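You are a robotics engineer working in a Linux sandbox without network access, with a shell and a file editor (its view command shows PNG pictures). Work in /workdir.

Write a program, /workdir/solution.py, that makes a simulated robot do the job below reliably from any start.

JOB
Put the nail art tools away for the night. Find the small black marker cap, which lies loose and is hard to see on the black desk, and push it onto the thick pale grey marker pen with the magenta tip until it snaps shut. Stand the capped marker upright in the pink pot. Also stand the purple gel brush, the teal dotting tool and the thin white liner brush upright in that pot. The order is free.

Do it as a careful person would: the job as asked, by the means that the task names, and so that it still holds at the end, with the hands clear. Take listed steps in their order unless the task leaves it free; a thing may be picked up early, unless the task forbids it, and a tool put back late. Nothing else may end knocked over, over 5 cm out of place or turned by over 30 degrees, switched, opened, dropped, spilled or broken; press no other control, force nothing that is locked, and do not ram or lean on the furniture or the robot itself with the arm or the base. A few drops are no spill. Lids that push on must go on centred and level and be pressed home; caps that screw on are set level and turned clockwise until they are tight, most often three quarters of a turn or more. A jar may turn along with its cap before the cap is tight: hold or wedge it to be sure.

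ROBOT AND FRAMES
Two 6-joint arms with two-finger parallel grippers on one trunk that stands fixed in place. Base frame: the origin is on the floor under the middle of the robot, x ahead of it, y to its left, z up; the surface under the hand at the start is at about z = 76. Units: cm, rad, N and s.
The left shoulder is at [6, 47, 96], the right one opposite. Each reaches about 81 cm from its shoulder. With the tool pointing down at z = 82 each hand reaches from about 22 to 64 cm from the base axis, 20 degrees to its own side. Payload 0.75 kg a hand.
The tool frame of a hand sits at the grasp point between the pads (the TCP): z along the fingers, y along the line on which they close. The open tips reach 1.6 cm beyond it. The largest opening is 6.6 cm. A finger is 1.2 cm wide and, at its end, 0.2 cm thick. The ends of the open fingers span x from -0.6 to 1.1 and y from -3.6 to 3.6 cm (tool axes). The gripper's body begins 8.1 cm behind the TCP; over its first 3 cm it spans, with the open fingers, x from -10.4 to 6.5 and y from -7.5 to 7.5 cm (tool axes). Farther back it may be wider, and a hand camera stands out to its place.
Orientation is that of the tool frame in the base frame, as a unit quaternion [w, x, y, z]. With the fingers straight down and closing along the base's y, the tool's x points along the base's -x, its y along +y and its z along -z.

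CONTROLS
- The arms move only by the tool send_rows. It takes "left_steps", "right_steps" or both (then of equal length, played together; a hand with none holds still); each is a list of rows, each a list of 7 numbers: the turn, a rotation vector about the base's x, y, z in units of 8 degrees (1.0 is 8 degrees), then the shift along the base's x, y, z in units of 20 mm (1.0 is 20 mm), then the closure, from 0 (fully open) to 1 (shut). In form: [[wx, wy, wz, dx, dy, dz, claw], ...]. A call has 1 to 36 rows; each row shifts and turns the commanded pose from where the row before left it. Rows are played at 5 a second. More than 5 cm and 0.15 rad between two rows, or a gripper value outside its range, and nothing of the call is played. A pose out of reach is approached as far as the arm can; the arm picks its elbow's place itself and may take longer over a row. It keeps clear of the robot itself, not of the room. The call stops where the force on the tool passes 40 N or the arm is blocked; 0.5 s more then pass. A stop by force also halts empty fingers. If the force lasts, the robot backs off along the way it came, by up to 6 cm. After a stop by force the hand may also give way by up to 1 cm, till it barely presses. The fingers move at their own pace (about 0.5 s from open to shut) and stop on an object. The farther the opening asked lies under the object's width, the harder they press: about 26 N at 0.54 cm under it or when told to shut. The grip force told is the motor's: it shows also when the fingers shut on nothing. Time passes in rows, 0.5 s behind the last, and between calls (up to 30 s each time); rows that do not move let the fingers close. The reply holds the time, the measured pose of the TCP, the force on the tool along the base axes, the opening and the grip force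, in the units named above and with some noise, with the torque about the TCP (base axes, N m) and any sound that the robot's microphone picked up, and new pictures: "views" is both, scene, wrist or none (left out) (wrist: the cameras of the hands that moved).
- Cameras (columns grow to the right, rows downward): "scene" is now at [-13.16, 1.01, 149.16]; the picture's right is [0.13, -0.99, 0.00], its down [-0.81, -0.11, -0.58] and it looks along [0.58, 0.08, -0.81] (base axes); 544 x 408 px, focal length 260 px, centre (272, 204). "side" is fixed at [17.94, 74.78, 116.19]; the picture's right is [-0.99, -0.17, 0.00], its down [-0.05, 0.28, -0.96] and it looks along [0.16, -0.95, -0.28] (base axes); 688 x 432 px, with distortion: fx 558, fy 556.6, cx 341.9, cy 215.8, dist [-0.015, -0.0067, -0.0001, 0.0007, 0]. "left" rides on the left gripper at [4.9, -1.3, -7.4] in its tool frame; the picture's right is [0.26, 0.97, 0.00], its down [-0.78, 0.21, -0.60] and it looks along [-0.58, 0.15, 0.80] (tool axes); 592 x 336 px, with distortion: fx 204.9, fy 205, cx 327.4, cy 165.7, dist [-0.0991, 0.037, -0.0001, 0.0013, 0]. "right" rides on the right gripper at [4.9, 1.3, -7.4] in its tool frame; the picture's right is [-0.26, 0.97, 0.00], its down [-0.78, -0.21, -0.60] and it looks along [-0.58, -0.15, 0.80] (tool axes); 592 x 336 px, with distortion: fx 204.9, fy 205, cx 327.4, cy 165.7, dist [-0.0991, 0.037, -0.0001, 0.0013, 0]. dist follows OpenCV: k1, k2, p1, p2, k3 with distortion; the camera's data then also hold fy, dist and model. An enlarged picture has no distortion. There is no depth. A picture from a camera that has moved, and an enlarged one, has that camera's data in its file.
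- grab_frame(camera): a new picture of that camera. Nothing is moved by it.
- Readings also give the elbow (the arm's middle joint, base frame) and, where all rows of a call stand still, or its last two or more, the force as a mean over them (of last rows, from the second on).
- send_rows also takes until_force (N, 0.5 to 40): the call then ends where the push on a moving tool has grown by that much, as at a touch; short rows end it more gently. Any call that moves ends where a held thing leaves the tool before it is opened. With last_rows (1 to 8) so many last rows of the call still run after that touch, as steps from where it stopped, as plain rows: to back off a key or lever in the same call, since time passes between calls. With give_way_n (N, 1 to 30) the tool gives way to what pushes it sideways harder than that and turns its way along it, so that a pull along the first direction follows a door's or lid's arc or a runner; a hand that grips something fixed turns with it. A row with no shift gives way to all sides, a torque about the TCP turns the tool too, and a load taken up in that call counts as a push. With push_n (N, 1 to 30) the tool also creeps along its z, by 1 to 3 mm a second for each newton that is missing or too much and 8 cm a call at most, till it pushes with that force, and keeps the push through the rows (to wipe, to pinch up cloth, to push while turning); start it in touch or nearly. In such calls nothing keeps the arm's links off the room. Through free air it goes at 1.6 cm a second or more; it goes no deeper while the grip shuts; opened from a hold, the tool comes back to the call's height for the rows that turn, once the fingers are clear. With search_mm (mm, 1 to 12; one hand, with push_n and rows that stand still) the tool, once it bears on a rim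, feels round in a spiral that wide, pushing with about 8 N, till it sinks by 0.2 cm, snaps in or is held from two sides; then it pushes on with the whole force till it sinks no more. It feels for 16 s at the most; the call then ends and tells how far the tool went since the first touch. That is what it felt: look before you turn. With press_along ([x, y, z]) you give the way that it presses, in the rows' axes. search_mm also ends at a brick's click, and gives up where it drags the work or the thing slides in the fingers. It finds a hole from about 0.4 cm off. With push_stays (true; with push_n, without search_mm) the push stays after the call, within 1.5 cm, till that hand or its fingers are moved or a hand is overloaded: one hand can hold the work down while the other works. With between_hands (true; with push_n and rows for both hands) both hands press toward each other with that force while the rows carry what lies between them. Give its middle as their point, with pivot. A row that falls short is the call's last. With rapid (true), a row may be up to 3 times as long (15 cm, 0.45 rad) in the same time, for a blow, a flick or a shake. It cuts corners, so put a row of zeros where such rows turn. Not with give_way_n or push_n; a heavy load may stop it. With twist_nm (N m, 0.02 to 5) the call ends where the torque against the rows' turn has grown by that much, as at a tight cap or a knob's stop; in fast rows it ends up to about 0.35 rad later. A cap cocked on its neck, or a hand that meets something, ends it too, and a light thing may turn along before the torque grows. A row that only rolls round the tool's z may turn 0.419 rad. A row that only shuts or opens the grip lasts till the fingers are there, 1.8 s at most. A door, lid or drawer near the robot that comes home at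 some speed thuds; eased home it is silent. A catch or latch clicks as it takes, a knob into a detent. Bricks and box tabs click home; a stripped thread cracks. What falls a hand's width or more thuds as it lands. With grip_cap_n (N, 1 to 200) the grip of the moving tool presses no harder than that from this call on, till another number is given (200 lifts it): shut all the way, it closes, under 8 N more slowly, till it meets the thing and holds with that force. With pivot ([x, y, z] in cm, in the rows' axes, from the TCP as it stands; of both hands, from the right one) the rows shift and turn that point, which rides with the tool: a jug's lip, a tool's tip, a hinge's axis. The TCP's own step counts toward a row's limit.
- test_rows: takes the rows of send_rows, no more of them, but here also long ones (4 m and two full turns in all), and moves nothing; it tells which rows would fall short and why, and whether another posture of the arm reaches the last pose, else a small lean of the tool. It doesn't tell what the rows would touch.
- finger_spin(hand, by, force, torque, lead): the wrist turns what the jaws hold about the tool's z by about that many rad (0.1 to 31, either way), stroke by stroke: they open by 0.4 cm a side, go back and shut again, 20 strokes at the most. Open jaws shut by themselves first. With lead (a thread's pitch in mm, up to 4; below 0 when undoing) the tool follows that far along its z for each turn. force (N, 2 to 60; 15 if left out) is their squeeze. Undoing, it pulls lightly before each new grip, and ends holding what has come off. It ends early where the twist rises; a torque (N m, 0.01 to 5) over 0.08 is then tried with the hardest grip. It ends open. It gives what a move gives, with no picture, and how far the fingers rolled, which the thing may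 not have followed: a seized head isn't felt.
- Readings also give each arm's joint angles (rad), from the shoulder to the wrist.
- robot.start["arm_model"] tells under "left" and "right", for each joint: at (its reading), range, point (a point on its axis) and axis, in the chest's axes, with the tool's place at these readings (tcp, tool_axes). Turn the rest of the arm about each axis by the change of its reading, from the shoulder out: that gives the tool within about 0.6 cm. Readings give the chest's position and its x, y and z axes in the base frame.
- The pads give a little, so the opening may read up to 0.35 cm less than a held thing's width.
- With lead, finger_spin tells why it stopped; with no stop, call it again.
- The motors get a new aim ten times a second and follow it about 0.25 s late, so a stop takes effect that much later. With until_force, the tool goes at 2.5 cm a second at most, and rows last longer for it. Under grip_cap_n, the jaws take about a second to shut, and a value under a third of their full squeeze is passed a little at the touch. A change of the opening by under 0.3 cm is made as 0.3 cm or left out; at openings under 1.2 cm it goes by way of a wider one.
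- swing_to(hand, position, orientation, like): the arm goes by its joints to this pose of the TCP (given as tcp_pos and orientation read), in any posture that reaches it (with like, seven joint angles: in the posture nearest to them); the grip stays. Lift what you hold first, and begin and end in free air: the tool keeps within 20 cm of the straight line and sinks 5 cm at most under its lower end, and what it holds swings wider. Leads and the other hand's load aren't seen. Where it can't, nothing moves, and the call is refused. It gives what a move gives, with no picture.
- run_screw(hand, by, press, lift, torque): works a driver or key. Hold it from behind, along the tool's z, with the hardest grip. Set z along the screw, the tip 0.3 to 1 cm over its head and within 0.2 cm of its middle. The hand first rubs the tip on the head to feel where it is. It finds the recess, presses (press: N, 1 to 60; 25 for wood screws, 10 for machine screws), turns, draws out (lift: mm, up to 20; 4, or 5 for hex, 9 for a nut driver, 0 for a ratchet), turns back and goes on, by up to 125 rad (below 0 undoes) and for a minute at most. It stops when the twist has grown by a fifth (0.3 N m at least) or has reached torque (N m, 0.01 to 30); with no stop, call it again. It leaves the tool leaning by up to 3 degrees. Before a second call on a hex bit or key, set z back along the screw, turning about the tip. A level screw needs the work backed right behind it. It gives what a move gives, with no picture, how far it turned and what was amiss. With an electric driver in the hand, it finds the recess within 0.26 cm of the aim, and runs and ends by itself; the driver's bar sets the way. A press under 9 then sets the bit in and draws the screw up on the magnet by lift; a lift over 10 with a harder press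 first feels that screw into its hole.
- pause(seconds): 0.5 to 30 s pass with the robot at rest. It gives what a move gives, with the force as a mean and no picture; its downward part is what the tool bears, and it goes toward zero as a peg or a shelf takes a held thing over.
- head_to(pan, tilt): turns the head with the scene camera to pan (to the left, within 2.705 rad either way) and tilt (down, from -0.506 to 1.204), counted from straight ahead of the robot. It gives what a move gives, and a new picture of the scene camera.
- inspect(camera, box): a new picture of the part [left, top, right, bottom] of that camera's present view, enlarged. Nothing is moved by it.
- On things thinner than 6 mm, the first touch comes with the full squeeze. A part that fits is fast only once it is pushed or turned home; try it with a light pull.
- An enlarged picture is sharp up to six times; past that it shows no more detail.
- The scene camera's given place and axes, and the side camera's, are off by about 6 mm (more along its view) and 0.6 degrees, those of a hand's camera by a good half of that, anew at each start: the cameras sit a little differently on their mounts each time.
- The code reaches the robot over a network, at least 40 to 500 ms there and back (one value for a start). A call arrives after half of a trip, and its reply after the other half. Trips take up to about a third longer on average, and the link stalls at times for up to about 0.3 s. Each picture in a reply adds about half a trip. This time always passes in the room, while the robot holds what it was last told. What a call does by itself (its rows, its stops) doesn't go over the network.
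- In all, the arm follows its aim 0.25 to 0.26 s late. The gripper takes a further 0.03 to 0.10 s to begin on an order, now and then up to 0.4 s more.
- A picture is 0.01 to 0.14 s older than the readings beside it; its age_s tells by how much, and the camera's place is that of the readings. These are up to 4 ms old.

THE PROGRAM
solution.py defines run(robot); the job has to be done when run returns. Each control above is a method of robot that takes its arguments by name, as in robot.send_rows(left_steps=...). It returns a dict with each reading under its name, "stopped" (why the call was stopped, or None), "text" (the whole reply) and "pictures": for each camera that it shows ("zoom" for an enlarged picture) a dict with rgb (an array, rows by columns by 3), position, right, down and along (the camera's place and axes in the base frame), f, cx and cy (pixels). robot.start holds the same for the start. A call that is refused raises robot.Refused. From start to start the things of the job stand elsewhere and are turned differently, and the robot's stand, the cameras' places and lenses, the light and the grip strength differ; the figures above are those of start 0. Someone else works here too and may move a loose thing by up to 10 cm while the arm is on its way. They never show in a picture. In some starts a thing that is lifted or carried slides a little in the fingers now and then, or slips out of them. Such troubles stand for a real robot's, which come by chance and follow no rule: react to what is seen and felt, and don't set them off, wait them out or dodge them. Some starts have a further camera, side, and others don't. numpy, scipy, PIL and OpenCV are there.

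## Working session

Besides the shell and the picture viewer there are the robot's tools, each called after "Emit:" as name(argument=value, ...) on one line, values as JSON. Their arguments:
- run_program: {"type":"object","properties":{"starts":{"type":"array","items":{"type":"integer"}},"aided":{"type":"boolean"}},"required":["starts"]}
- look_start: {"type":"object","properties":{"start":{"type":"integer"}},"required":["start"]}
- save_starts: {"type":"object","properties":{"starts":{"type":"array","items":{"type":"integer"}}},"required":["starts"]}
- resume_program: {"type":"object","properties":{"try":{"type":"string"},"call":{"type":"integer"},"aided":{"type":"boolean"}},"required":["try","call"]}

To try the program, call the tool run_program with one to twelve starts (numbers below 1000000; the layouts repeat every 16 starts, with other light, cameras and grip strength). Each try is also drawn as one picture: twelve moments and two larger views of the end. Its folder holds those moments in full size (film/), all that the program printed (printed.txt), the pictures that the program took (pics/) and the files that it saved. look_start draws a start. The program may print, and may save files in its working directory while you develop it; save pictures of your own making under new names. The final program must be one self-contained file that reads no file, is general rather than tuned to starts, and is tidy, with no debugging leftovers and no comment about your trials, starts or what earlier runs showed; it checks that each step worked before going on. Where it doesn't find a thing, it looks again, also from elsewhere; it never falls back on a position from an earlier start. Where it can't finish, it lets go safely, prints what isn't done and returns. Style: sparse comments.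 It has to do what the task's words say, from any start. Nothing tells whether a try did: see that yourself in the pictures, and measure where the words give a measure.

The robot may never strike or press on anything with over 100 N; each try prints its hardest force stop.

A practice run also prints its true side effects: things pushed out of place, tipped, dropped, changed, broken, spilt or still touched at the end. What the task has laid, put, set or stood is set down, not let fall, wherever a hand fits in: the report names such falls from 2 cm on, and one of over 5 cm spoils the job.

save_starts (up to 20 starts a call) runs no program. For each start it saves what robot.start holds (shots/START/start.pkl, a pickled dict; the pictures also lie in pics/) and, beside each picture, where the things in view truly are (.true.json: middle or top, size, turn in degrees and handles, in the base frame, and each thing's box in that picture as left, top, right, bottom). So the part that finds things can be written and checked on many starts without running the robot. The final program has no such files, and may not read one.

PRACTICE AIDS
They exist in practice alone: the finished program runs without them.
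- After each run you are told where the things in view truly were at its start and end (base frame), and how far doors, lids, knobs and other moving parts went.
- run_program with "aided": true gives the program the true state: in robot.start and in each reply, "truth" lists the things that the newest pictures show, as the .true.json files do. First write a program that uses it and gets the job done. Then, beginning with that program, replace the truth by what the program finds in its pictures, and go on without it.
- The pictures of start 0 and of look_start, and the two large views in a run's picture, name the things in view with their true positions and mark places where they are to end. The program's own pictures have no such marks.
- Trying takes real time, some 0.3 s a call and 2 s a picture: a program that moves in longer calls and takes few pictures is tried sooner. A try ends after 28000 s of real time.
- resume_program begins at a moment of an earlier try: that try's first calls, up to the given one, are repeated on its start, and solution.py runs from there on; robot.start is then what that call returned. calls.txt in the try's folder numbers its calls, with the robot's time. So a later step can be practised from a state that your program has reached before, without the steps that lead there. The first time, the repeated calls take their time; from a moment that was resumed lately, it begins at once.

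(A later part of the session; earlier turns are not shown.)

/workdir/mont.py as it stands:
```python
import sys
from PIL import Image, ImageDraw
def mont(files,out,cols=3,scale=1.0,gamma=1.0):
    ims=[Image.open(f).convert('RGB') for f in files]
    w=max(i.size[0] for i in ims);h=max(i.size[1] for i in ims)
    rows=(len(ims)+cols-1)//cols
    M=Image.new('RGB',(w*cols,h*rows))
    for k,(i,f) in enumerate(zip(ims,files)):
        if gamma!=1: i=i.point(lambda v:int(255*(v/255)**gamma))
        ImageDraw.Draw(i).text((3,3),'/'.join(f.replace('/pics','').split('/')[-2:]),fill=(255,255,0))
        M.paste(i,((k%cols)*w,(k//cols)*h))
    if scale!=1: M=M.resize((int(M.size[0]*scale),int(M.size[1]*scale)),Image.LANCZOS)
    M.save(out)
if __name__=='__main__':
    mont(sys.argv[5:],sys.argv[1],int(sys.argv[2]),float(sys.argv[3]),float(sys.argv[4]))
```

View /workdir/v/a.png

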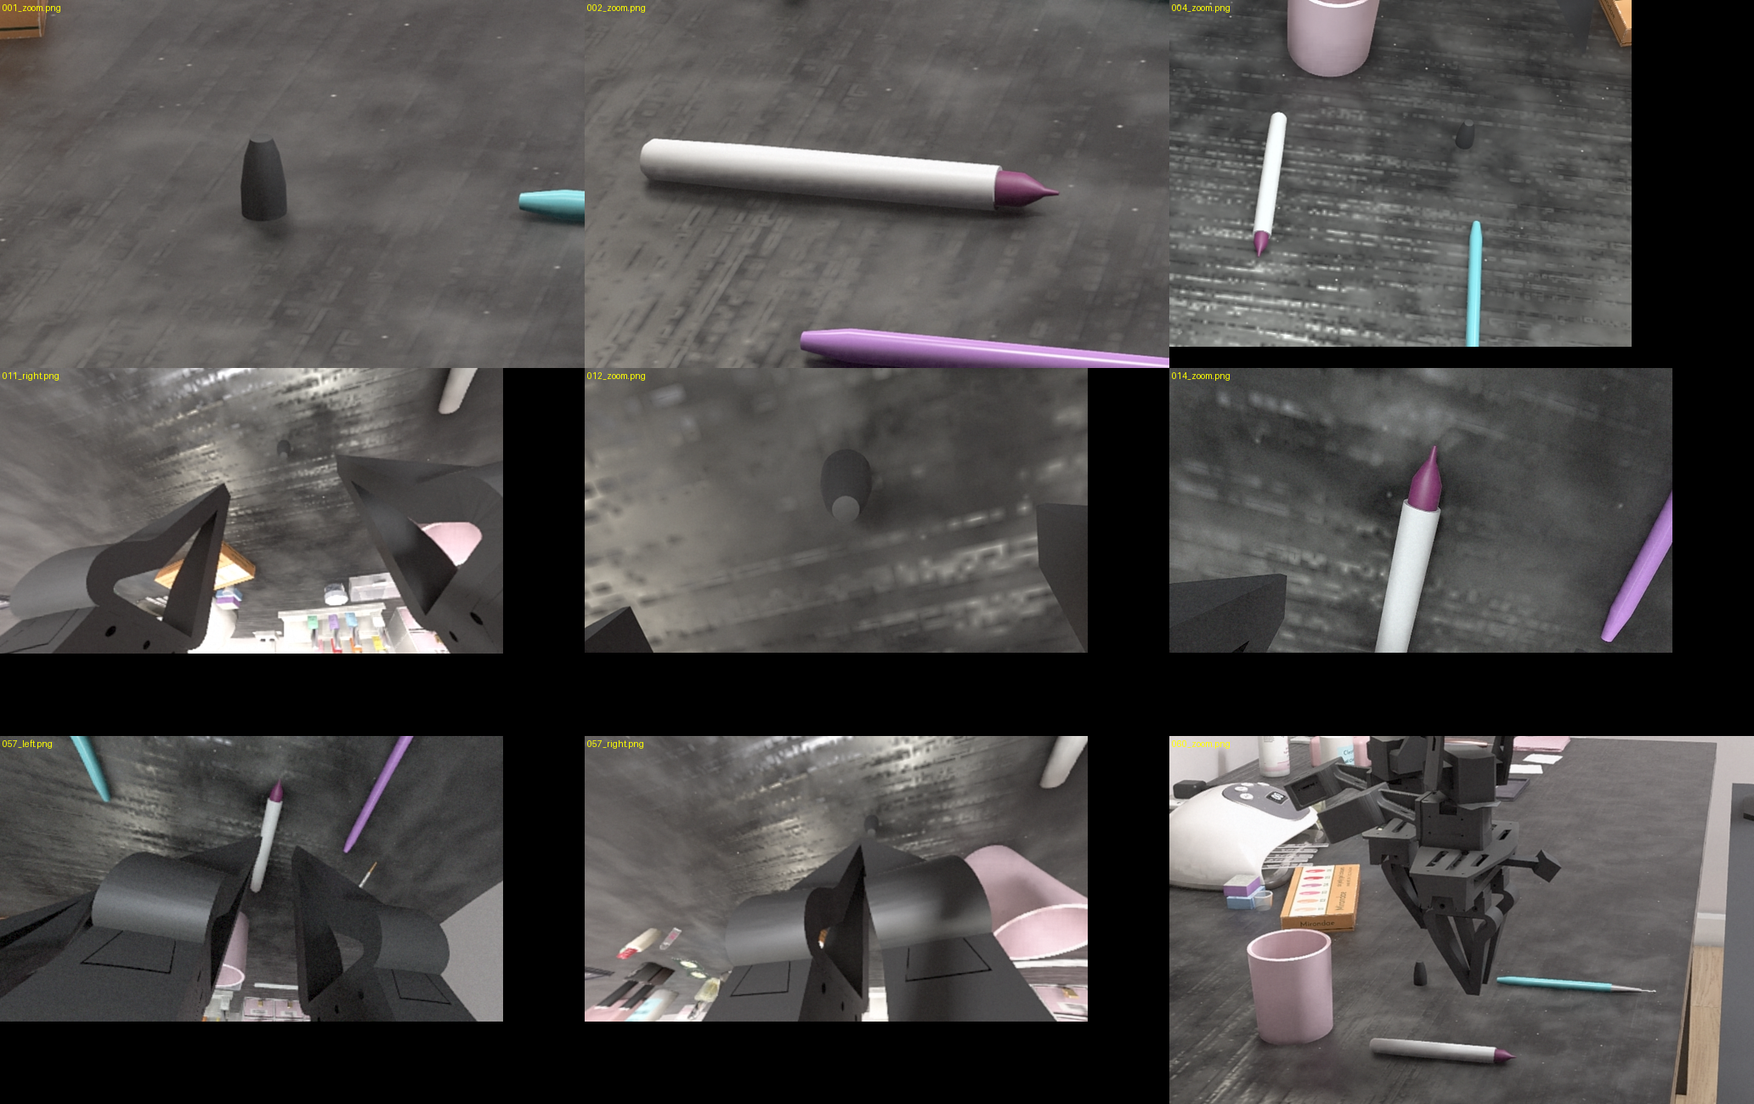

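```bash
cd /workdir && mkdir -p dev && cat > dev/base0.py <<'E'
import numpy as np, pickle, os, cv2
from scipy.spatial.transform import Rotation as Rot

def unit(v):
    v = np.asarray(v, float)
    return v / np.linalg.norm(v, axis=-1, keepdims=True)
def rotm(v): return Rot.from_rotvec(v).as_matrix()
def rotv(R): return Rot.from_matrix(R).as_rotvec()
def Rz(a): c, s = np.cos(a), np.sin(a); return np.array([[c, -s, 0], [s, c, 0], [0, 0, 1.]])
def Ry(a): c, s = np.cos(a), np.sin(a); return np.array([[c, 0, s], [0, 1., 0], [-s, 0, c]])
def quat(q): return Rot.from_quat([q[1], q[2], q[3], q[0]]).as_matrix()

def proj(p, X):
    d = np.asarray(X, float) - p['position']
    x, y, z = d @ p['right'], d @ p['down'], d @ p['along']
    x, y = x / z, y / z
    if 'dist' in p:
        k1, k2, p1, p2, k3 = p['dist']
        r = x * x + y * y
        g = 1 + k1 * r + k2 * r * r
        x, y = x * g + 2 * p1 * x * y + p2 * (r + 2 * x * x), y * g + p1 * (r + 2 * y * y) + 2 * p2 * x * y
    return np.stack([p['cx'] + p['f'] * x, p['cy'] + p.get('fy', p['f']) * y], -1)

UP, FORE, HAND, BEND = 30.585, 30.0, 19.97, 0.19595
class Kin:
    def __init__(s, side):
        s.m = -1 if side == 'left' else 1
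        s.S = np.array([6., -47. * s.m, 96.])
    def frames(s, q):
        A = Rz(s.m * q[0]); e = s.S + A @ Ry(q[1] + BEND)[:, 2] * UP
        B = A @ Ry(q[1] + q[2]); w = e + B[:, 2] * FORE
        C = B @ Rz(s.m * q[3]); R = C @ Ry(q[4]) @ Rz(s.m * q[5])
        ax = np.array([s.m * A[:, 2], A[:, 1], A[:, 1], s.m * B[:, 2], C[:, 1], s.m * R[:, 2]])
        return w + R[:, 2] * HAND, R, ax, np.array([s.S, s.S, e, w, w, w])
    def fk(s, q): return s.frames(q)[:2]
    def jac(s, q):
        p, R, ax, pt = s.frames(q)
        return np.vstack([np.cross(ax, p - pt).T, ax.T])
    def ik(s, p, R):
        w = p - R[:, 2] * HAND - s.S
        h = np.arctan2(w[1], w[0]); d = np.linalg.norm(w)
        c = (d * d - UP * UP - FORE * FORE) / (2 * UP * FORE)
        if abs(c) > 1: return None
        b = np.arccos(c)
        a = np.arctan2(np.hypot(w[0], w[1]), w[2]) - np.arctan2(FORE * np.sin(b), UP + FORE * c)
        M = (Rz(h) @ Ry(a + b)).T @ R
        return np.array([s.m * h, a - BEND, b + BEND, s.m * np.arctan2(M[1, 2], M[0, 2]), np.arccos(M[2, 2]), s.m * np.arctan2(M[2, 1], -M[2, 0])])
DOWN = np.diag([-1., 1, -1])
SIDES = ('left', 'right')
class Rig:
    def __init__(s, robot):
        s.robot = robot; s.r = robot.start; s.log = []
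        s.kin = {h: Kin(h) for h in SIDES}
        s.cmd = {h: s.pose(h) for h in SIDES}; s.claw = {h: 1 - s.r[h + '_gripper_width'] / 6.6 if s.r[h+'_grasp_force'] < 5 else 1. for h in SIDES}
        s.note('start', s.r)
    def pose(s, h): return np.array(s.r[h + '_tcp_pos']), quat(s.r[h + '_orientation'])
    def q(s, h): return s.kin[h].ik(*s.pose(h))
    def note(s, tag, r):
        if 'left_tcp_pos' in r: s.r = r
        s.log.append(dict(tag=tag, r=r, last={k: v for k, v in s.r.items() if k != 'pictures'}, cmd=dict(s.cmd)))
        if r.get('stopped'): print('STOP', tag, r['stopped'])
        return r
    def move(s, goals, step=2.0, turn=0.12, tag='move', hold=0, **kw):
        n = max([1] + [int(np.ceil(max(np.linalg.norm(p - s.cmd[h][0]) / step, np.linalg.norm(rotv(R @ s.cmd[h][1].T)) / turn))) for h, (p, R) in goals.items()])
        a = {}
        for h, (p, R) in goals.items():
            a[h + '_steps'] = [[*map(float, rotv(R @ s.cmd[h][1].T) / n / np.radians(8)), *map(float, (p - s.cmd[h][0]) / n / 2), s.claw[h]]] * n + [[0.] * 6 + [s.claw[h]]] * hold
            s.cmd[h] = (np.array(p, float), R)
        for i in range(0, n + hold, 36):
            r = s.note(tag, s.robot.send_rows(**{k: v[i:i + 36] for k, v in a.items()}, **kw))
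        return r
    def jmove(s, goals, tag='jmove', hold=0, dq=0.06, **kw):
        q0 = {h: s.kin[h].ik(*s.cmd[h]) for h in goals}
        n = max([1] + [int(np.ceil(np.linalg.norm((goals[h] - q0[h]) * [1, 1, 1, .7, .7, .7]) / dq)) for h in goals])
        a = {}
        for h in goals:
            rows = []
            for i in range(1, n + 1):
                p, R = s.kin[h].fk(q0[h] + (goals[h] - q0[h]) * i / n)
                rows.append([*map(float, rotv(R @ s.cmd[h][1].T) / np.radians(8)), *map(float, (p - s.cmd[h][0]) / 2), s.claw[h]])
                s.cmd[h] = (p, R)
            a[h + '_steps'] = rows + [[0.] * 6 + [s.claw[h]]] * hold
        for i in range(0, n + hold, 36):
            r = s.note(tag, s.robot.send_rows(**{k: v[i:i + 36] for k, v in a.items()}, **(kw if i + 36 >= n + hold else {})))
        return r
    def grab(s, cam, tag='grab'): return s.note(tag + ':' + cam, s.robot.grab_frame(camera=cam))['pictures'][cam]
    def zoom(s, cam, pic, X, z, tag='zoom'):
        u, v = proj(pic, X); H, W = pic['rgb'].shape[:2]; w, h = W / z / 2, H / z / 2
        u = np.clip(u, w, W - w); v = np.clip(v, h, H - h)
        return s.note(tag + ':' + cam, s.robot.inspect(camera=cam, box=[int(u - w), int(v - h), int(u + w), int(v + h)]))['pictures']['zoom']
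    def save(s): pickle.dump(s.log, open('log.pkl', 'wb'))
E
cat > dev/exp2.py <<'E'

def run(robot):
    g = Rig(robot); st = robot.start
    T = {t['name']: t for t in st['truth']}
    try:
        for n in ('marker pen', 'gel brush', 'dotting tool', 'liner brush', 'brush pot', 'marker cap'):
            g.zoom('side', st['pictures']['side'], T[n]['centre'], 4.5, tag=n)
        y0 = T['marker pen']['centre'][1]
        g.move({'left': (np.array([34., 14, 90]), DOWN), 'right': (np.array([34., -14, 90]), DOWN)})
        q0 = {h: g.kin[h].ik(*g.cmd[h]) for h in SIDES}
        for j in range(6):
            for k in list(range(1, 7)) + list(range(5, -7, -1)) + list(range(-5, 1)):
                g.jmove({h: q0[h] + np.eye(6)[j] * k * 0.008 for h in SIDES}, tag=f'j{j}')
        for i in range(4): g.note('pause', robot.pause(seconds=5))
        rng = np.random.default_rng(1)
        for h, o in (('left', 'right'), ('right', 'left')):
            m = g.kin[h].m
            g.move({o: (np.array([30., 32 * m, 102]), DOWN), h: (np.array([30., -14 * m, 102]), DOWN)})
            for i in range(12):
                p = np.array([28, y0 * 0.5 + 4 - 3 * m, 98]) + rng.uniform(-1, 1, 3) * [3, 4, 3]
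                R = Rz(rng.uniform(-.6, .6)) @ rotm([rng.uniform(-.2, .2) + 0.2 * m, rng.uniform(-0.2, .25), 0]) @ DOWN
                g.move({h: (p, R)}, hold=3)
                g.grab(h, 'pose')
    finally:
        g.save()
E
cat dev/base0.py dev/exp2.py > solution.py; python3 - <<'E'
import sys; sys.path.insert(0,'/workdir/dev')
from base0 import *
np.set_printoptions(precision=4,suppress=True)
for s in (0,3,11,13):
    d=pickle.load(open(f'/workdir/shots/{s}/start.pkl','rb'))
    for h in SIDES:
        k=Kin(h);m=d['arm_model'][h];q=np.delete(m['at'],2);p,R=k.fk(q)
        print(p-np.array(m['tcp'])-[0,0,96],p-d[h+'_tcp_pos'],rotv(R@np.array(m['tool_axes'])),k.ik(p,R)-q, np.delete(d[h+'_joint angles'],2)-q)
        c=d['pictures'][h];print('    cam',R.T@(c['position']-p),R.T@c['right'],R.T@c['along'])
E
```

```text
[-0.0125 -0.0049  0.0022] [-0.0225 -0.0149  0.0022] [ 0.0001  0.0009 -0.0009] [-0. -0.  0.  0.  0.  0.] [0.0008 0.0005 0.     0.0002 0.0006 0.0002]
    cam [ 4.9064 -1.3448 -7.4022] [ 0.2561  0.9667 -0.    ] [-0.5784  0.1532  0.8013]
[-0.0009  0.002   0.0045] [-0.0109  0.002  -0.0055] [-0.      0.0007  0.0008] [ 0. -0.  0. -0.  0.  0.] [-0.0003 -0.0006 -0.      0.0008 -0.0011 -0.0002]
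    cam [ 4.8632  1.3588 -7.2943] [-0.2575  0.9662 -0.0011] [-0.5779 -0.1531  0.8015]
[-0.0031  0.0033  0.0043] [-0.0131  0.0033  0.0143] [ 0.0001  0.0008 -0.0006] [ 0.  0. -0. -0.  0.  0.] [ 0.0008  0.0009 -0.0001  0.0006 -0.      0.    ]
    cam [ 5.0673 -1.3936 -7.3026] [0.2582 0.9661 0.0014] [-0.5775  0.1531  0.8018]
[-0.0071 -0.0034  0.0028] [-0.0071  0.0166 -0.0172] [0.0001 0.0007 0.0009] [ 0. -0.  0.  0.  0.  0.] [ 0.0007  0.0001  0.0001 -0.0003  0.0002  0.0006]
    cam [ 4.8853  1.3556 -7.2914] [-0.2552  0.9669  0.0006] [-0.5782 -0.1531  0.8015]
[-0.0076 -0.0018  0.0054] [ 0.0124 -0.0418 -0.0046] [-0.0001  0.0008 -0.0008] [ 0. -0.  0. -0.  0.  0.] [-0.0004  0.0003  0.0005  0.0003 -0.0001  0.0009]
    cam [ 4.8528 -1.375  -7.4123] [0.2563 0.9666 0.001 ] [-0.5777  0.1523  0.802 ]
[-0.0089 -0.004   0.0053] [-0.0189 -0.004   0.0053] [0.0001 0.0007 0.0007] [ 0.  0.  0.  0. -0.  0.] [ 0.0003 -0.0002  0.001  -0.0005  0.0003  0.0003]
    cam [ 4.895   1.3191 -7.3084] [-0.2568  0.9665  0.0003] [-0.5775 -0.1537  0.8017]
[-0.0026 -0.0008  0.0006] [0.0074 0.0092 0.0106] [-0.0001  0.0007 -0.0008] [ 0. -0.  0.  0. -0. -0.] [ 0.0006 -0.0009  0.0003 -0.0003 -0.0006 -0.0002]
    cam [ 4.864  -1.195  -7.4081] [ 0.257   0.9665 -0.0015] [-0.5778  0.155   0.8015]
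[-0.0099  0.0031  0.0099] [-0.0199 -0.0069 -0.0001] [0.0001 0.0008 0.0008] [ 0.  0. -0.  0.  0.  0.] [ 0.0001  0.0004 -0.0003  0.      0.0009  0.0004]
    cam [ 4.7633  1.2873 -7.2782] [-0.2564  0.9666 -0.0021] [-0.578  -0.1516  0.8019]
```

Emit:
run_program(starts=[0,6,5], aided=true)

```text
start 0: the program ran to its end; ended at 248 s after 205 calls; force stops 0; side effects: none; picture: runs/003_start0/film.png
truly, at the start (base frame, cm): marker pen middle [39.1, 5.0, 76.6], turned -90.0 degrees; brush pot middle [52.6, 2.2, 79.8], turned -162.0 degrees; gel brush middle [30.9, 13.0, 76.4], turned -90.0 degrees; dotting tool middle [30.7, -9.0, 76.4], turned -90.0 degrees; liner brush middle [45.7, 17.0, 76.4], turned -90.0 degrees; marker cap middle [45.0, -8.0, 77.1], turned -90.0 degrees; gel polish box lid middle [61.4, -25.8, 77.9], turned to -0.0 degrees (shut 0.0, open 150.0); gel polish box middle [61.6, -25.7, 76.9], turned -72.0 degrees; mixing cup middle [67.9, -23.8, 76.8], turned -90.0 degrees
truly, at the end (base frame, cm): marker pen middle [39.1, 5.0, 76.6], turned -90.0 degrees; brush pot middle [52.6, 2.2, 79.8], turned -162.0 degrees; gel brush middle [30.9, 13.0, 76.4], turned -90.0 degrees; dotting tool middle [30.7, -9.0, 76.4], turned -90.0 degrees; liner brush middle [45.7, 17.0, 76.4], turned -90.0 degrees; marker cap middle [45.0, -8.0, 77.1], turned -90.0 degrees
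truly, parts that move: gel polish box lid turns from 0 (shut) to 150 (open) degrees: -0 at the start, -0 to -0 on the way, -0 at the end; nail tip case lid turns from 0 (shut) to 115 (open) degrees: -0 at the start, -0 to -0 on the way, -0 at the end

start 6: the program ran to its end; ended at 237 s after 205 calls; force stops 0; side effects: none; picture: runs/003_start6/film.png
truly, at the start (base frame, cm): marker pen middle [39.1, -5.0, 76.6], turned -90.0 degrees; brush pot middle [53.9, -1.0, 79.8], turned -20.0 degrees; gel brush middle [30.9, 3.0, 76.4], turned -90.0 degrees; dotting tool middle [30.7, -19.0, 76.4], turned -90.0 degrees; liner brush middle [45.7, 7.0, 76.4], turned -90.0 degrees; marker cap middle [45.0, -18.0, 77.1], turned -90.0 degrees; gel polish box lid middle [61.4, -35.8, 77.9], turned to -0.0 degrees (shut 0.0, open 150.0); gel polish box middle [61.6, -35.7, 76.9], turned -72.0 degrees
truly, at the end (base frame, cm): marker pen middle [39.1, -5.0, 76.6], turned -90.0 degrees; brush pot middle [53.9, -1.0, 79.8], turned -20.0 degrees; gel brush middle [30.9, 3.0, 76.4], turned -90.0 degrees; dotting tool middle [30.7, -19.0, 76.4], turned -90.0 degrees; liner brush middle [45.7, 7.0, 76.4], turned -90.0 degrees; marker cap middle [45.0, -18.0, 77.1], turned -90.0 degrees
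truly, parts that move: gel polish box lid turns from 0 (shut) to 150 (open) degrees: -0 at the start, -0 to -0 on the way, -0 at the end; nail tip case lid turns from 0 (shut) to 115 (open) degrees: -0 at the start, -0 to -0 on the way, -0 at the end

start 5: the program ran to its end; ended at 202 s after 205 calls; force stops 0; side effects: none; picture: runs/003_start5/film.png
truly, at the start (base frame, cm): marker pen middle [39.1, 5.0, 76.6], turned -90.0 degrees; brush pot middle [51.6, 3.0, 79.8], turned 72.0 degrees; gel brush middle [30.9, 13.0, 76.4], turned -90.0 degrees; dotting tool middle [30.7, -9.0, 76.4], turned -90.0 degrees; liner brush middle [45.7, 17.0, 76.4], turned -90.0 degrees; marker cap middle [45.0, -8.0, 77.1], turned -90.0 degrees
truly, at the end (base frame, cm): marker pen middle [39.1, 5.0, 76.6], turned -90.0 degrees; brush pot middle [51.6, 3.0, 79.8], turned 72.0 degrees; gel brush middle [30.9, 13.0, 76.4], turned -90.0 degrees; dotting tool middle [30.7, -9.0, 76.4], turned -90.0 degrees; liner brush middle [45.7, 17.0, 76.4], turned -90.0 degrees; marker cap middle [45.0, -8.0, 77.1], turned -90.0 degrees
truly, parts that move: gel polish box lid turns from 0 (shut) to 150 (open) degrees: -0 at the start, -0 to -0 on the way, -0 at the end; nail tip case lid turns from 0 (shut) to 115 (open) degrees: -0 at the start, -0 to -0 on the way, -0 at the end
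```

```bash
cd /workdir && python3 -c "import matplotlib; print(matplotlib.__version__)"; python3 -c "import cv2,scipy; print(cv2.__version__,scipy.__version__)"; df -h /workdir | tail -1; python3 - <<'E'
import sys; sys.path.insert(0,'/workdir/dev')
from base0 import *
np.set_printoptions(precision=1,suppress=True,linewidth=220)
for s in (0,6):
    L=pickle.load(open(f'/workdir/runs/003_start{s}/log.pkl','rb'))
    for h in ('right',):
        k=Kin(h)
        print('==',s,h)
        for j in range(6):
            E=[e for e in L if e['tag']==f'j{j}']
            qc=np.array([k.ik(*e['cmd'][h]) for e in E]);qm=np.array([np.delete(e['r'][h+'_joint angles'],2) for e in E])
            tau=np.array([k.jac(q).T@np.r_[np.array(e['r'][h+'_contact_force'])/100,e['r'][h+'_torque']] for e,q in zip(E,qm)])
            if j==0: print('cmd ',((qc[:,j]-qc[-1,j])*1000).round().astype(int))
            print(j,'e ',((qc-qm)[:,j]*1000).round().astype(int))
            print(j,'t ',tau[:,j], np.polyfit((qc-qm)[:,j],tau[:,j],1))
        for e in L:
            if e['tag']=='pause': print((k.ik(*e['cmd'][h])-np.delete(e['r'][h+'_joint angles'],2))*1000)
E
```

```text
4.12.0 1.16.1
/dev/vda        252G  1.6G   80G   2% /
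== 0 right
cmd  [  8  16  24  32  40  48  40  32  24  16   8   0  -8 -16 -24 -32 -40 -48 -40 -32 -24 -16  -8   0]
0 e  [ 2  0  3  0  3  2 -4 -5 -6 -5 -5 -6 -5 -4 -3 -5 -4 -3  3  1  2  1  2 -2]
0 t  [-0.2 -0.5 -0.6 -0.3 -0.5 -0.2 -0.   0.   0.3  0.3  0.2  0.4  0.1  0.1 -0.   0.3  0.5  0.1 -0.5 -0.5 -0.1 -0.6 -0.2 -0.1] [-85.7  -0.2]
1 e  [ 20  21  20  21  22  23  15   7  -1  -9 -17 -23 -24 -23 -21 -23 -23 -22 -14  -6   2  10  18  24]
1 t  [-2.8 -1.7 -1.2 -1.6 -2.1 -2.  -1.  -0.4  2.6  2.1  1.8  3.2  3.1  2.6  1.3  3.   2.8  2.4  1.7 -0.1  0.3  0.3 -2.  -2. ] [-101.8    0.4]
2 e  [-14 -13  -8  -5  -4  -7 -15 -21 -18 -20 -15 -18 -19 -17 -18 -19 -16 -14  -6  -3   0  -4  -2  -6]
2 t  [-2.4 -1.5 -2.3 -2.1 -2.4 -1.4  3.3  4.5  5.4  5.3  5.5  4.9  3.2  3.   5.5  5.6  4.4  4.8  0.6 -0.8 -1.3 -3.  -2.8 -3. ] [-435.7   -3.9]
3 e  [  3   0   7   4   5   3  -5  -1  -6  -3  -1  -7  -5  -7  -3  -8 -10  -3   0   1   4   3   4   3]
3 t  [-0.1 -0.  -0.2 -0.1 -0.2 -0.   0.1  0.   0.   0.2 -0.   0.2  0.1  0.2  0.1  0.3  0.2  0.1  0.  -0.  -0.1 -0.  -0.3  0. ] [-25.2  -0. ]
4 e  [ 9 12 13  5 10  0 -6  2 -6 -6 -3 -1  0  3 -2 -6  1 -2  8 14 10 15 12  8]
4 t  [-0.  -1.8 -0.9 -0.  -0.8  1.7  2.6 -0.5  1.8  1.4  1.1  0.9  1.   0.5  0.8  1.4 -0.8  0.7 -0.7 -1.7 -0.6 -1.1 -0.6  0.6] [-144.7    0.7]
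5 e  [  6  10  -3   2   3   0  -8 -16  -3  -9  -8 -14  -3  -9   2  -5 -11   2  -4   4   3   1   4   3]
5 t  [-0.  -0.1  0.  -0.1 -0.1 -0.1  0.1  0.1 -0.   0.1  0.1  0.1  0.   0.1 -0.   0.   0.1  0.   0.  -0.1 -0.   0.  -0.1 -0. ] [-7.4 -0. ]
[ 0.2  5.3 -9.4 -2.   4.7  3.2]
[ 0.2  5.3 -8.4  0.   4.7  3.2]
[ 0.2  5.3 -8.4  0.   4.7  3.2]
[ 0.2  5.3 -8.4  0.   2.7  3.2]
== 6 right
cmd  [  8  16  24  32  40  48  40  32  24  16   8   0  -8 -16 -24 -32 -40 -48 -40 -32 -24 -16  -8   0]
0 e  [-1  0  1  4  1  6 -4 -9 -4 -7 -6 -4 -5 -6 -3 -8 -7 -1  3  2  3  3  0  1]
0 t  [-0.1 -0.4 -0.6 -0.4 -0.7 -0.2 -0.   0.2 -0.1  0.5 -0.1 -0.1  0.4  0.4 -0.1  0.2  0.4  0.1 -0.3 -0.2 -0.2 -0.4 -0.4 -0.2] [-56.8  -0.2]
1 e  [ 15  18  17  16  17  15   7  -1  -9 -17 -23 -23 -22 -21 -21 -25 -21 -18 -10  -2   6   8  11   9]
1 t  [-0.7 -0.6 -1.6 -0.7 -1.6 -1.4 -1.5  1.7  0.6  2.6  3.1  2.3  1.1  1.4  0.9  2.9  1.7 -0.   2.1 -0.1 -0.5  0.6 -0.6  1.3] [-75.    0.3]
2 e  [ -8  -6  -3  -7  -2  -8 -16 -19 -17 -20 -19 -22 -26 -18 -19 -15 -20 -17  -9  -6  -5  -3   2   1]
2 t  [-2.7 -2.1 -2.1 -2.  -2.5 -2.6  4.   3.8  4.3  3.7  4.1  3.7  2.   4.   3.6  2.4  4.   3.5 -2.6 -1.7  0.8 -2.5 -2.2 -2.2] [-321.5   -3.1]
3 e  [ 8  2  5  6  9 10 -2  2 -4 -5 -1  0  2 -6 -1  3 -5 -6  2  5  4  3  4  9]
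3 t  [-0.2  0.2 -0.2  0.  -0.1  0.1  0.2  0.1  0.3  0.1 -0.  -0.  -0.   0.3 -0.1  0.1  0.2  0.3  0.2 -0.1 -0.   0.1 -0.1 -0.3] [-23.1   0.1]
4 e  [ 9  8  8  9  6  7 -1 -4 -3  0 -1  1 -2 -1  0 -1  3  2 10 13  7 11  9 15]
4 t  [-0.2 -0.7 -0.3  0.5  1.4  1.1  2.2  1.8  0.6  0.2  0.5 -0.   0.2  0.1  0.2  0.5 -1.  -1.2 -1.5 -0.9  0.6 -0.2  0.8 -0.3] [-69.3   0.5]
5 e  [  2   3   4   2   1   2  -6 -10  -4  -7  -8  -7  -7  -9  -2  -5  -9 -10   0   1   0   3   4   7]
5 t  [-0.1  0.   0.   0.  -0.  -0.   0.   0.1  0.1  0.1  0.   0.   0.1  0.1  0.1  0.   0.1  0.   0.   0.  -0.  -0.   0.  -0. ] [-6.  0.]
[ -1.8   3.3 -11.4   3.    2.7   7.2]
[ -1.8   2.3 -11.4   3.    2.7   5.2]
[ -1.8   2.3 -11.4   3.    2.7   5.2]
[ -1.8   2.3 -11.4   3.    2.7   5.2]Traceback (most recent call last):
  File "<string>", line 1, in <module>
    import matplotlib; print(matplotlib.__version__)
    ^^^^^^^^^^^^^^^^^
ModuleNotFoundError: No module named 'matplotlib'
```

```bash
cd /workdir/runs/003_start6/pics && ls | grep png | head -14 | tr '\n' ' ' && python3 /workdir/mont.py /workdir/v/a.png 3 0.8 0.8 00[1-5]_zoom.png $(ls *_left.png | sed -n '2p;5p')  $(ls *_right.png | sed -n '2p;5p')
```

```text
000_left.png 000_right.png 000_scene.png 000_side.png 001_zoom.png 002_zoom.png 003_zoom.png 004_zoom.png 005_zoom.png 006_zoom.png 184_left.png 187_left.png 189_left.png 191_left.png 
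```

View /workdir/v/a.png

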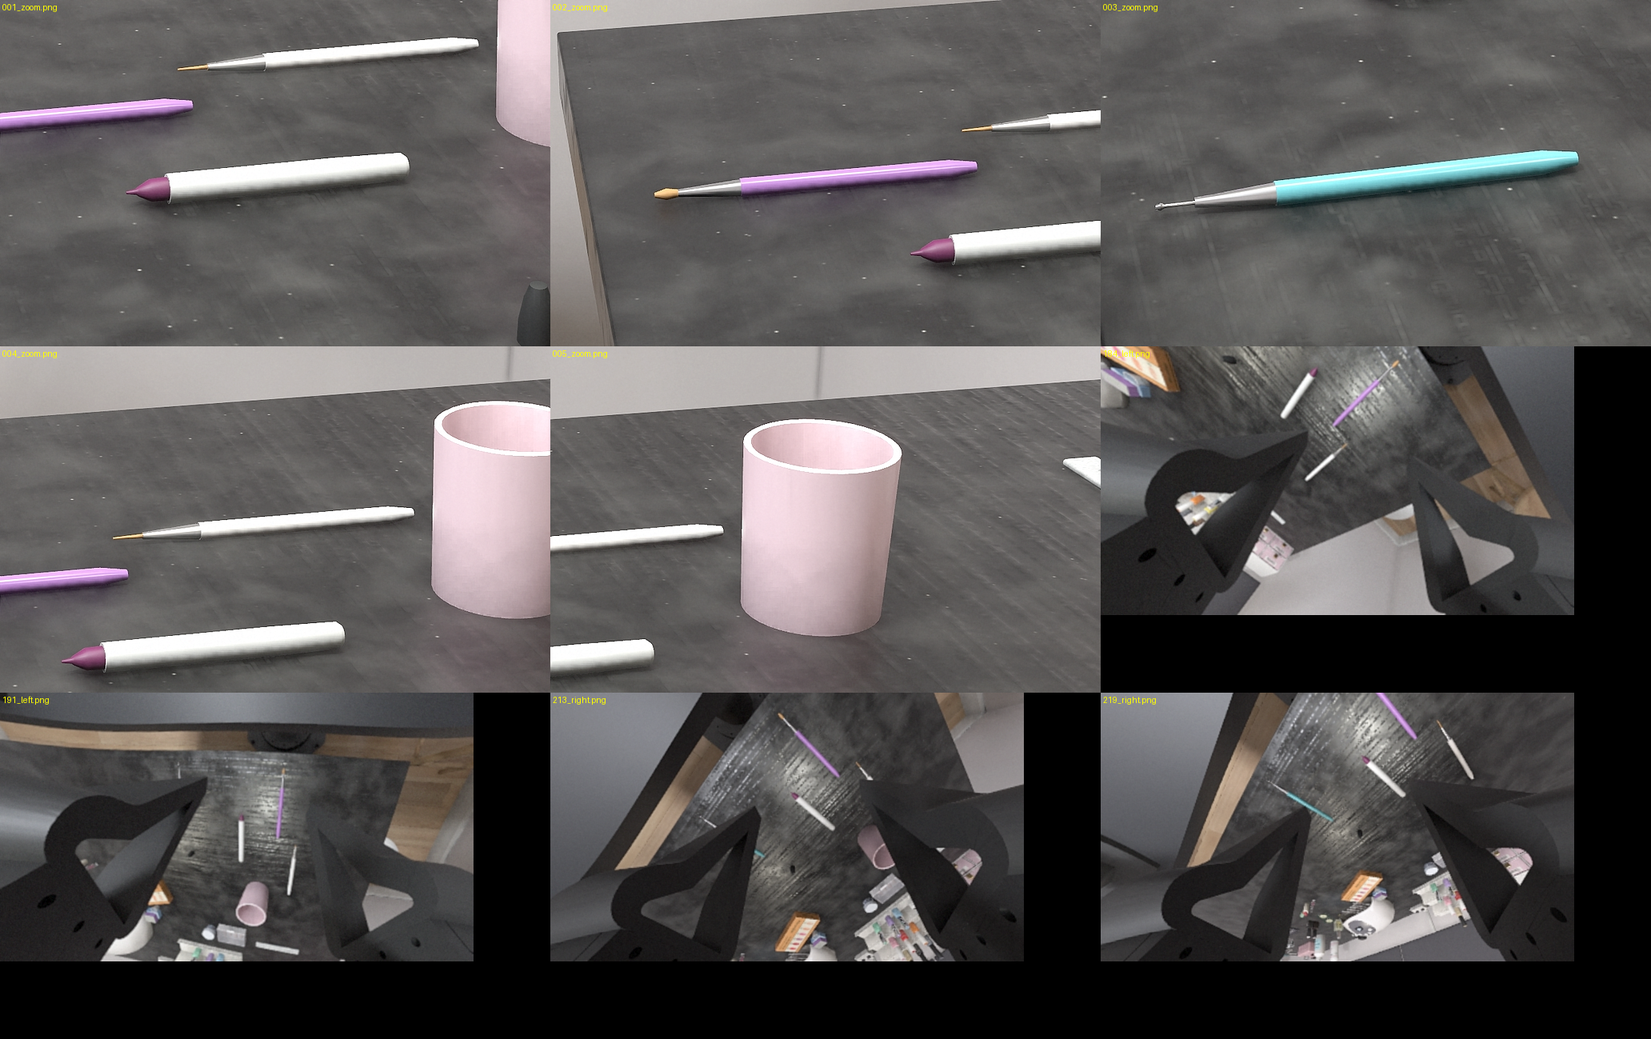

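```bash
cd /workdir && cat > /tmp/t.py <<'E'
import sys; sys.path.insert(0,'/workdir/dev')
from base0 import *
np.set_printoptions(precision=2,suppress=True,linewidth=220)
L=pickle.load(open('/workdir/runs/003_start6/log.pkl','rb'))
Z={e['tag'].split(':')[0]:e['r']['pictures']['zoom'] for e in L if ':side' in e['tag']}
T={t['name']:t for t in L[0]['r']['truth']}
def ray(p,u,v): return unit(p['along']+p['right']*(u-p['cx'])/p['f']+p['down']*(v-p['cy'])/p['f'])
ends={'marker pen':((408/.8,162.5/.8),(126/.8,192.5/.8)),'gel brush':((427/.8,166/.8),(104/.8,194/.8)),'dotting tool':((477/.8,157/.8),(54/.8,207/.8)),'liner brush':((413/.8,(512-346.4)/.8),(113/.8,(538-346.4)/.8))}
out=[]
K=110
def rect(p,a,d,Ln,h=0.9):
    s=np.arange(-0.3,15,1/K); r=np.arange(-h,h,1/K)
    n=unit(np.cross(d,a-p['position']))
    X=a+s[None,:,None]*d+r[:,None,None]*n
    uv=proj(p,X).astype(np.float32)
    im=cv2.remap(p['rgb'],uv[...,0],uv[...,1],cv2.INTER_CUBIC)
    for k in range(15):
        x=int((k+.3)*K); cv2.line(im,(x,0),(x,20),(255,255,0),1); cv2.putText(im,str(k),(x+2,14),0,.4,(255,255,0)); im[::6,x]=(255,255,0)
    return im,s,r
for n,(b,t) in ends.items():
    p=Z[n];c=np.array(T[n]['centre']);Ln=T[n]['size'][2]
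    rb,rt=ray(p,*b),ray(p,*t)
    B=p['position']+rb*np.linalg.norm(c+[Ln/2,0,0]-p['position']);Tp=p['position']+rt*np.linalg.norm(c-[Ln/2,0,0]-p['position'])
    print(n,B,Tp,np.linalg.norm(B-Tp))
    im,s,r=rect(p,B,unit(Tp-B),Ln); out.append(im)
    f=im.astype(float)
    ch=f.max(2) if n!='marker pen' else np.maximum(f.max(2),(f[...,0]-f[...,1])*4+60)
    w=(ch[25:]>125).sum(0)/K
    print(' '.join(f'{x:.1f}:{w[int((x+.3)*K)+2]:.2f}' for x in [0,.1,.2,.3,.5,.8,1,1.2,2,4,6,8,9.8,10.1,10.3,10.5,10.7,10.9,11.1,11.3,11.5,11.7,12,12.5,13,13.5,14]))
L0=pickle.load(open('/workdir/runs/002_start0/log.pkl','rb'))
p=L0[0]['pictures']['zoom']; B=p['position']+ray(p,264.5/.85,212/.85)*np.linalg.norm(np.array([45,-8,76])-p['position'])
im,s,r=rect(p,B,np.array([0,0,1.]),2.2); im=np.clip(im.astype(float)*2.2,0,255).astype(np.uint8)
p=Z['marker cap']; g=cv2.GaussianBlur(p['rgb'].mean(2),(0,0),12); v,u=np.unravel_index(g.argmin(),g.shape)
B=p['position']+ray(p,u,v)*np.linalg.norm(np.array([45,-18,76.6])-p['position'])-[0,0,.6]
im2,s,r=rect(p,B,np.array([0,0,1.]),2.2); im[:,440:880]=np.clip(im2[:,:440].astype(float)*2.2,0,255)
out.append(im)
cv2.imwrite('v/a.png',np.vstack(out)[...,::-1])
E
python3 /tmp/t.py
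```

```text
marker pen [44.73 -4.94 76.51] [32.77 -5.03 76.35] 11.954043746490784
0.0:0.45 0.1:0.63 0.2:0.74 0.3:0.79 0.5:0.82 0.8:0.82 1.0:0.83 1.2:0.84 2.0:0.89 4.0:0.91 6.0:0.93 8.0:0.91 9.8:0.95 10.1:0.90 10.3:0.87 10.5:0.85 10.7:0.83 10.9:0.85 11.1:0.71 11.3:0.54 11.5:0.34 11.7:0.22 12.0:0.00 12.5:0.00 13.0:0.00 13.5:0.00 14.0:0.04
gel brush [37.6   3.01 76.19] [23.27  2.94 76.17] 14.333566107730892
0.0:0.00 0.1:0.34 0.2:0.35 0.3:0.36 0.5:0.41 0.8:0.47 1.0:0.52 1.2:0.58 2.0:0.59 4.0:0.60 6.0:0.58 8.0:0.58 9.8:0.58 10.1:0.59 10.3:0.60 10.5:0.57 10.7:0.45 10.9:0.44 11.1:0.40 11.3:0.39 11.5:0.37 11.7:0.35 12.0:0.31 12.5:0.27 13.0:0.24 13.5:0.28 14.0:0.30
dotting tool [ 37.76 -19.03  76.24] [ 23.12 -19.12  76.16] 14.644937534500912
0.0:0.27 0.1:0.35 0.2:0.37 0.3:0.39 0.5:0.41 0.8:0.50 1.0:0.53 1.2:0.60 2.0:0.59 4.0:0.60 6.0:0.60 8.0:0.59 9.8:0.60 10.1:0.60 10.3:0.60 10.5:0.59 10.7:0.48 10.9:0.46 11.1:0.45 11.3:0.43 11.5:0.40 11.7:0.37 12.0:0.35 12.5:0.29 13.0:0.24 13.5:0.07 14.0:0.08
liner brush [52.6   7.1  76.23] [37.9   7.02 76.17] 14.6934934471476
0.0:0.30 0.1:0.36 0.2:0.38 0.3:0.39 0.5:0.44 0.8:0.50 1.0:0.56 1.2:0.63 2.0:0.63 4.0:0.63 6.0:0.64 8.0:0.65 9.8:0.66 10.1:0.65 10.3:0.63 10.5:0.55 10.7:0.47 10.9:0.45 11.1:0.44 11.3:0.41 11.5:0.38 11.7:0.35 12.0:0.34 12.5:0.31 13.0:0.25 13.5:0.15 14.0:0.11
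```

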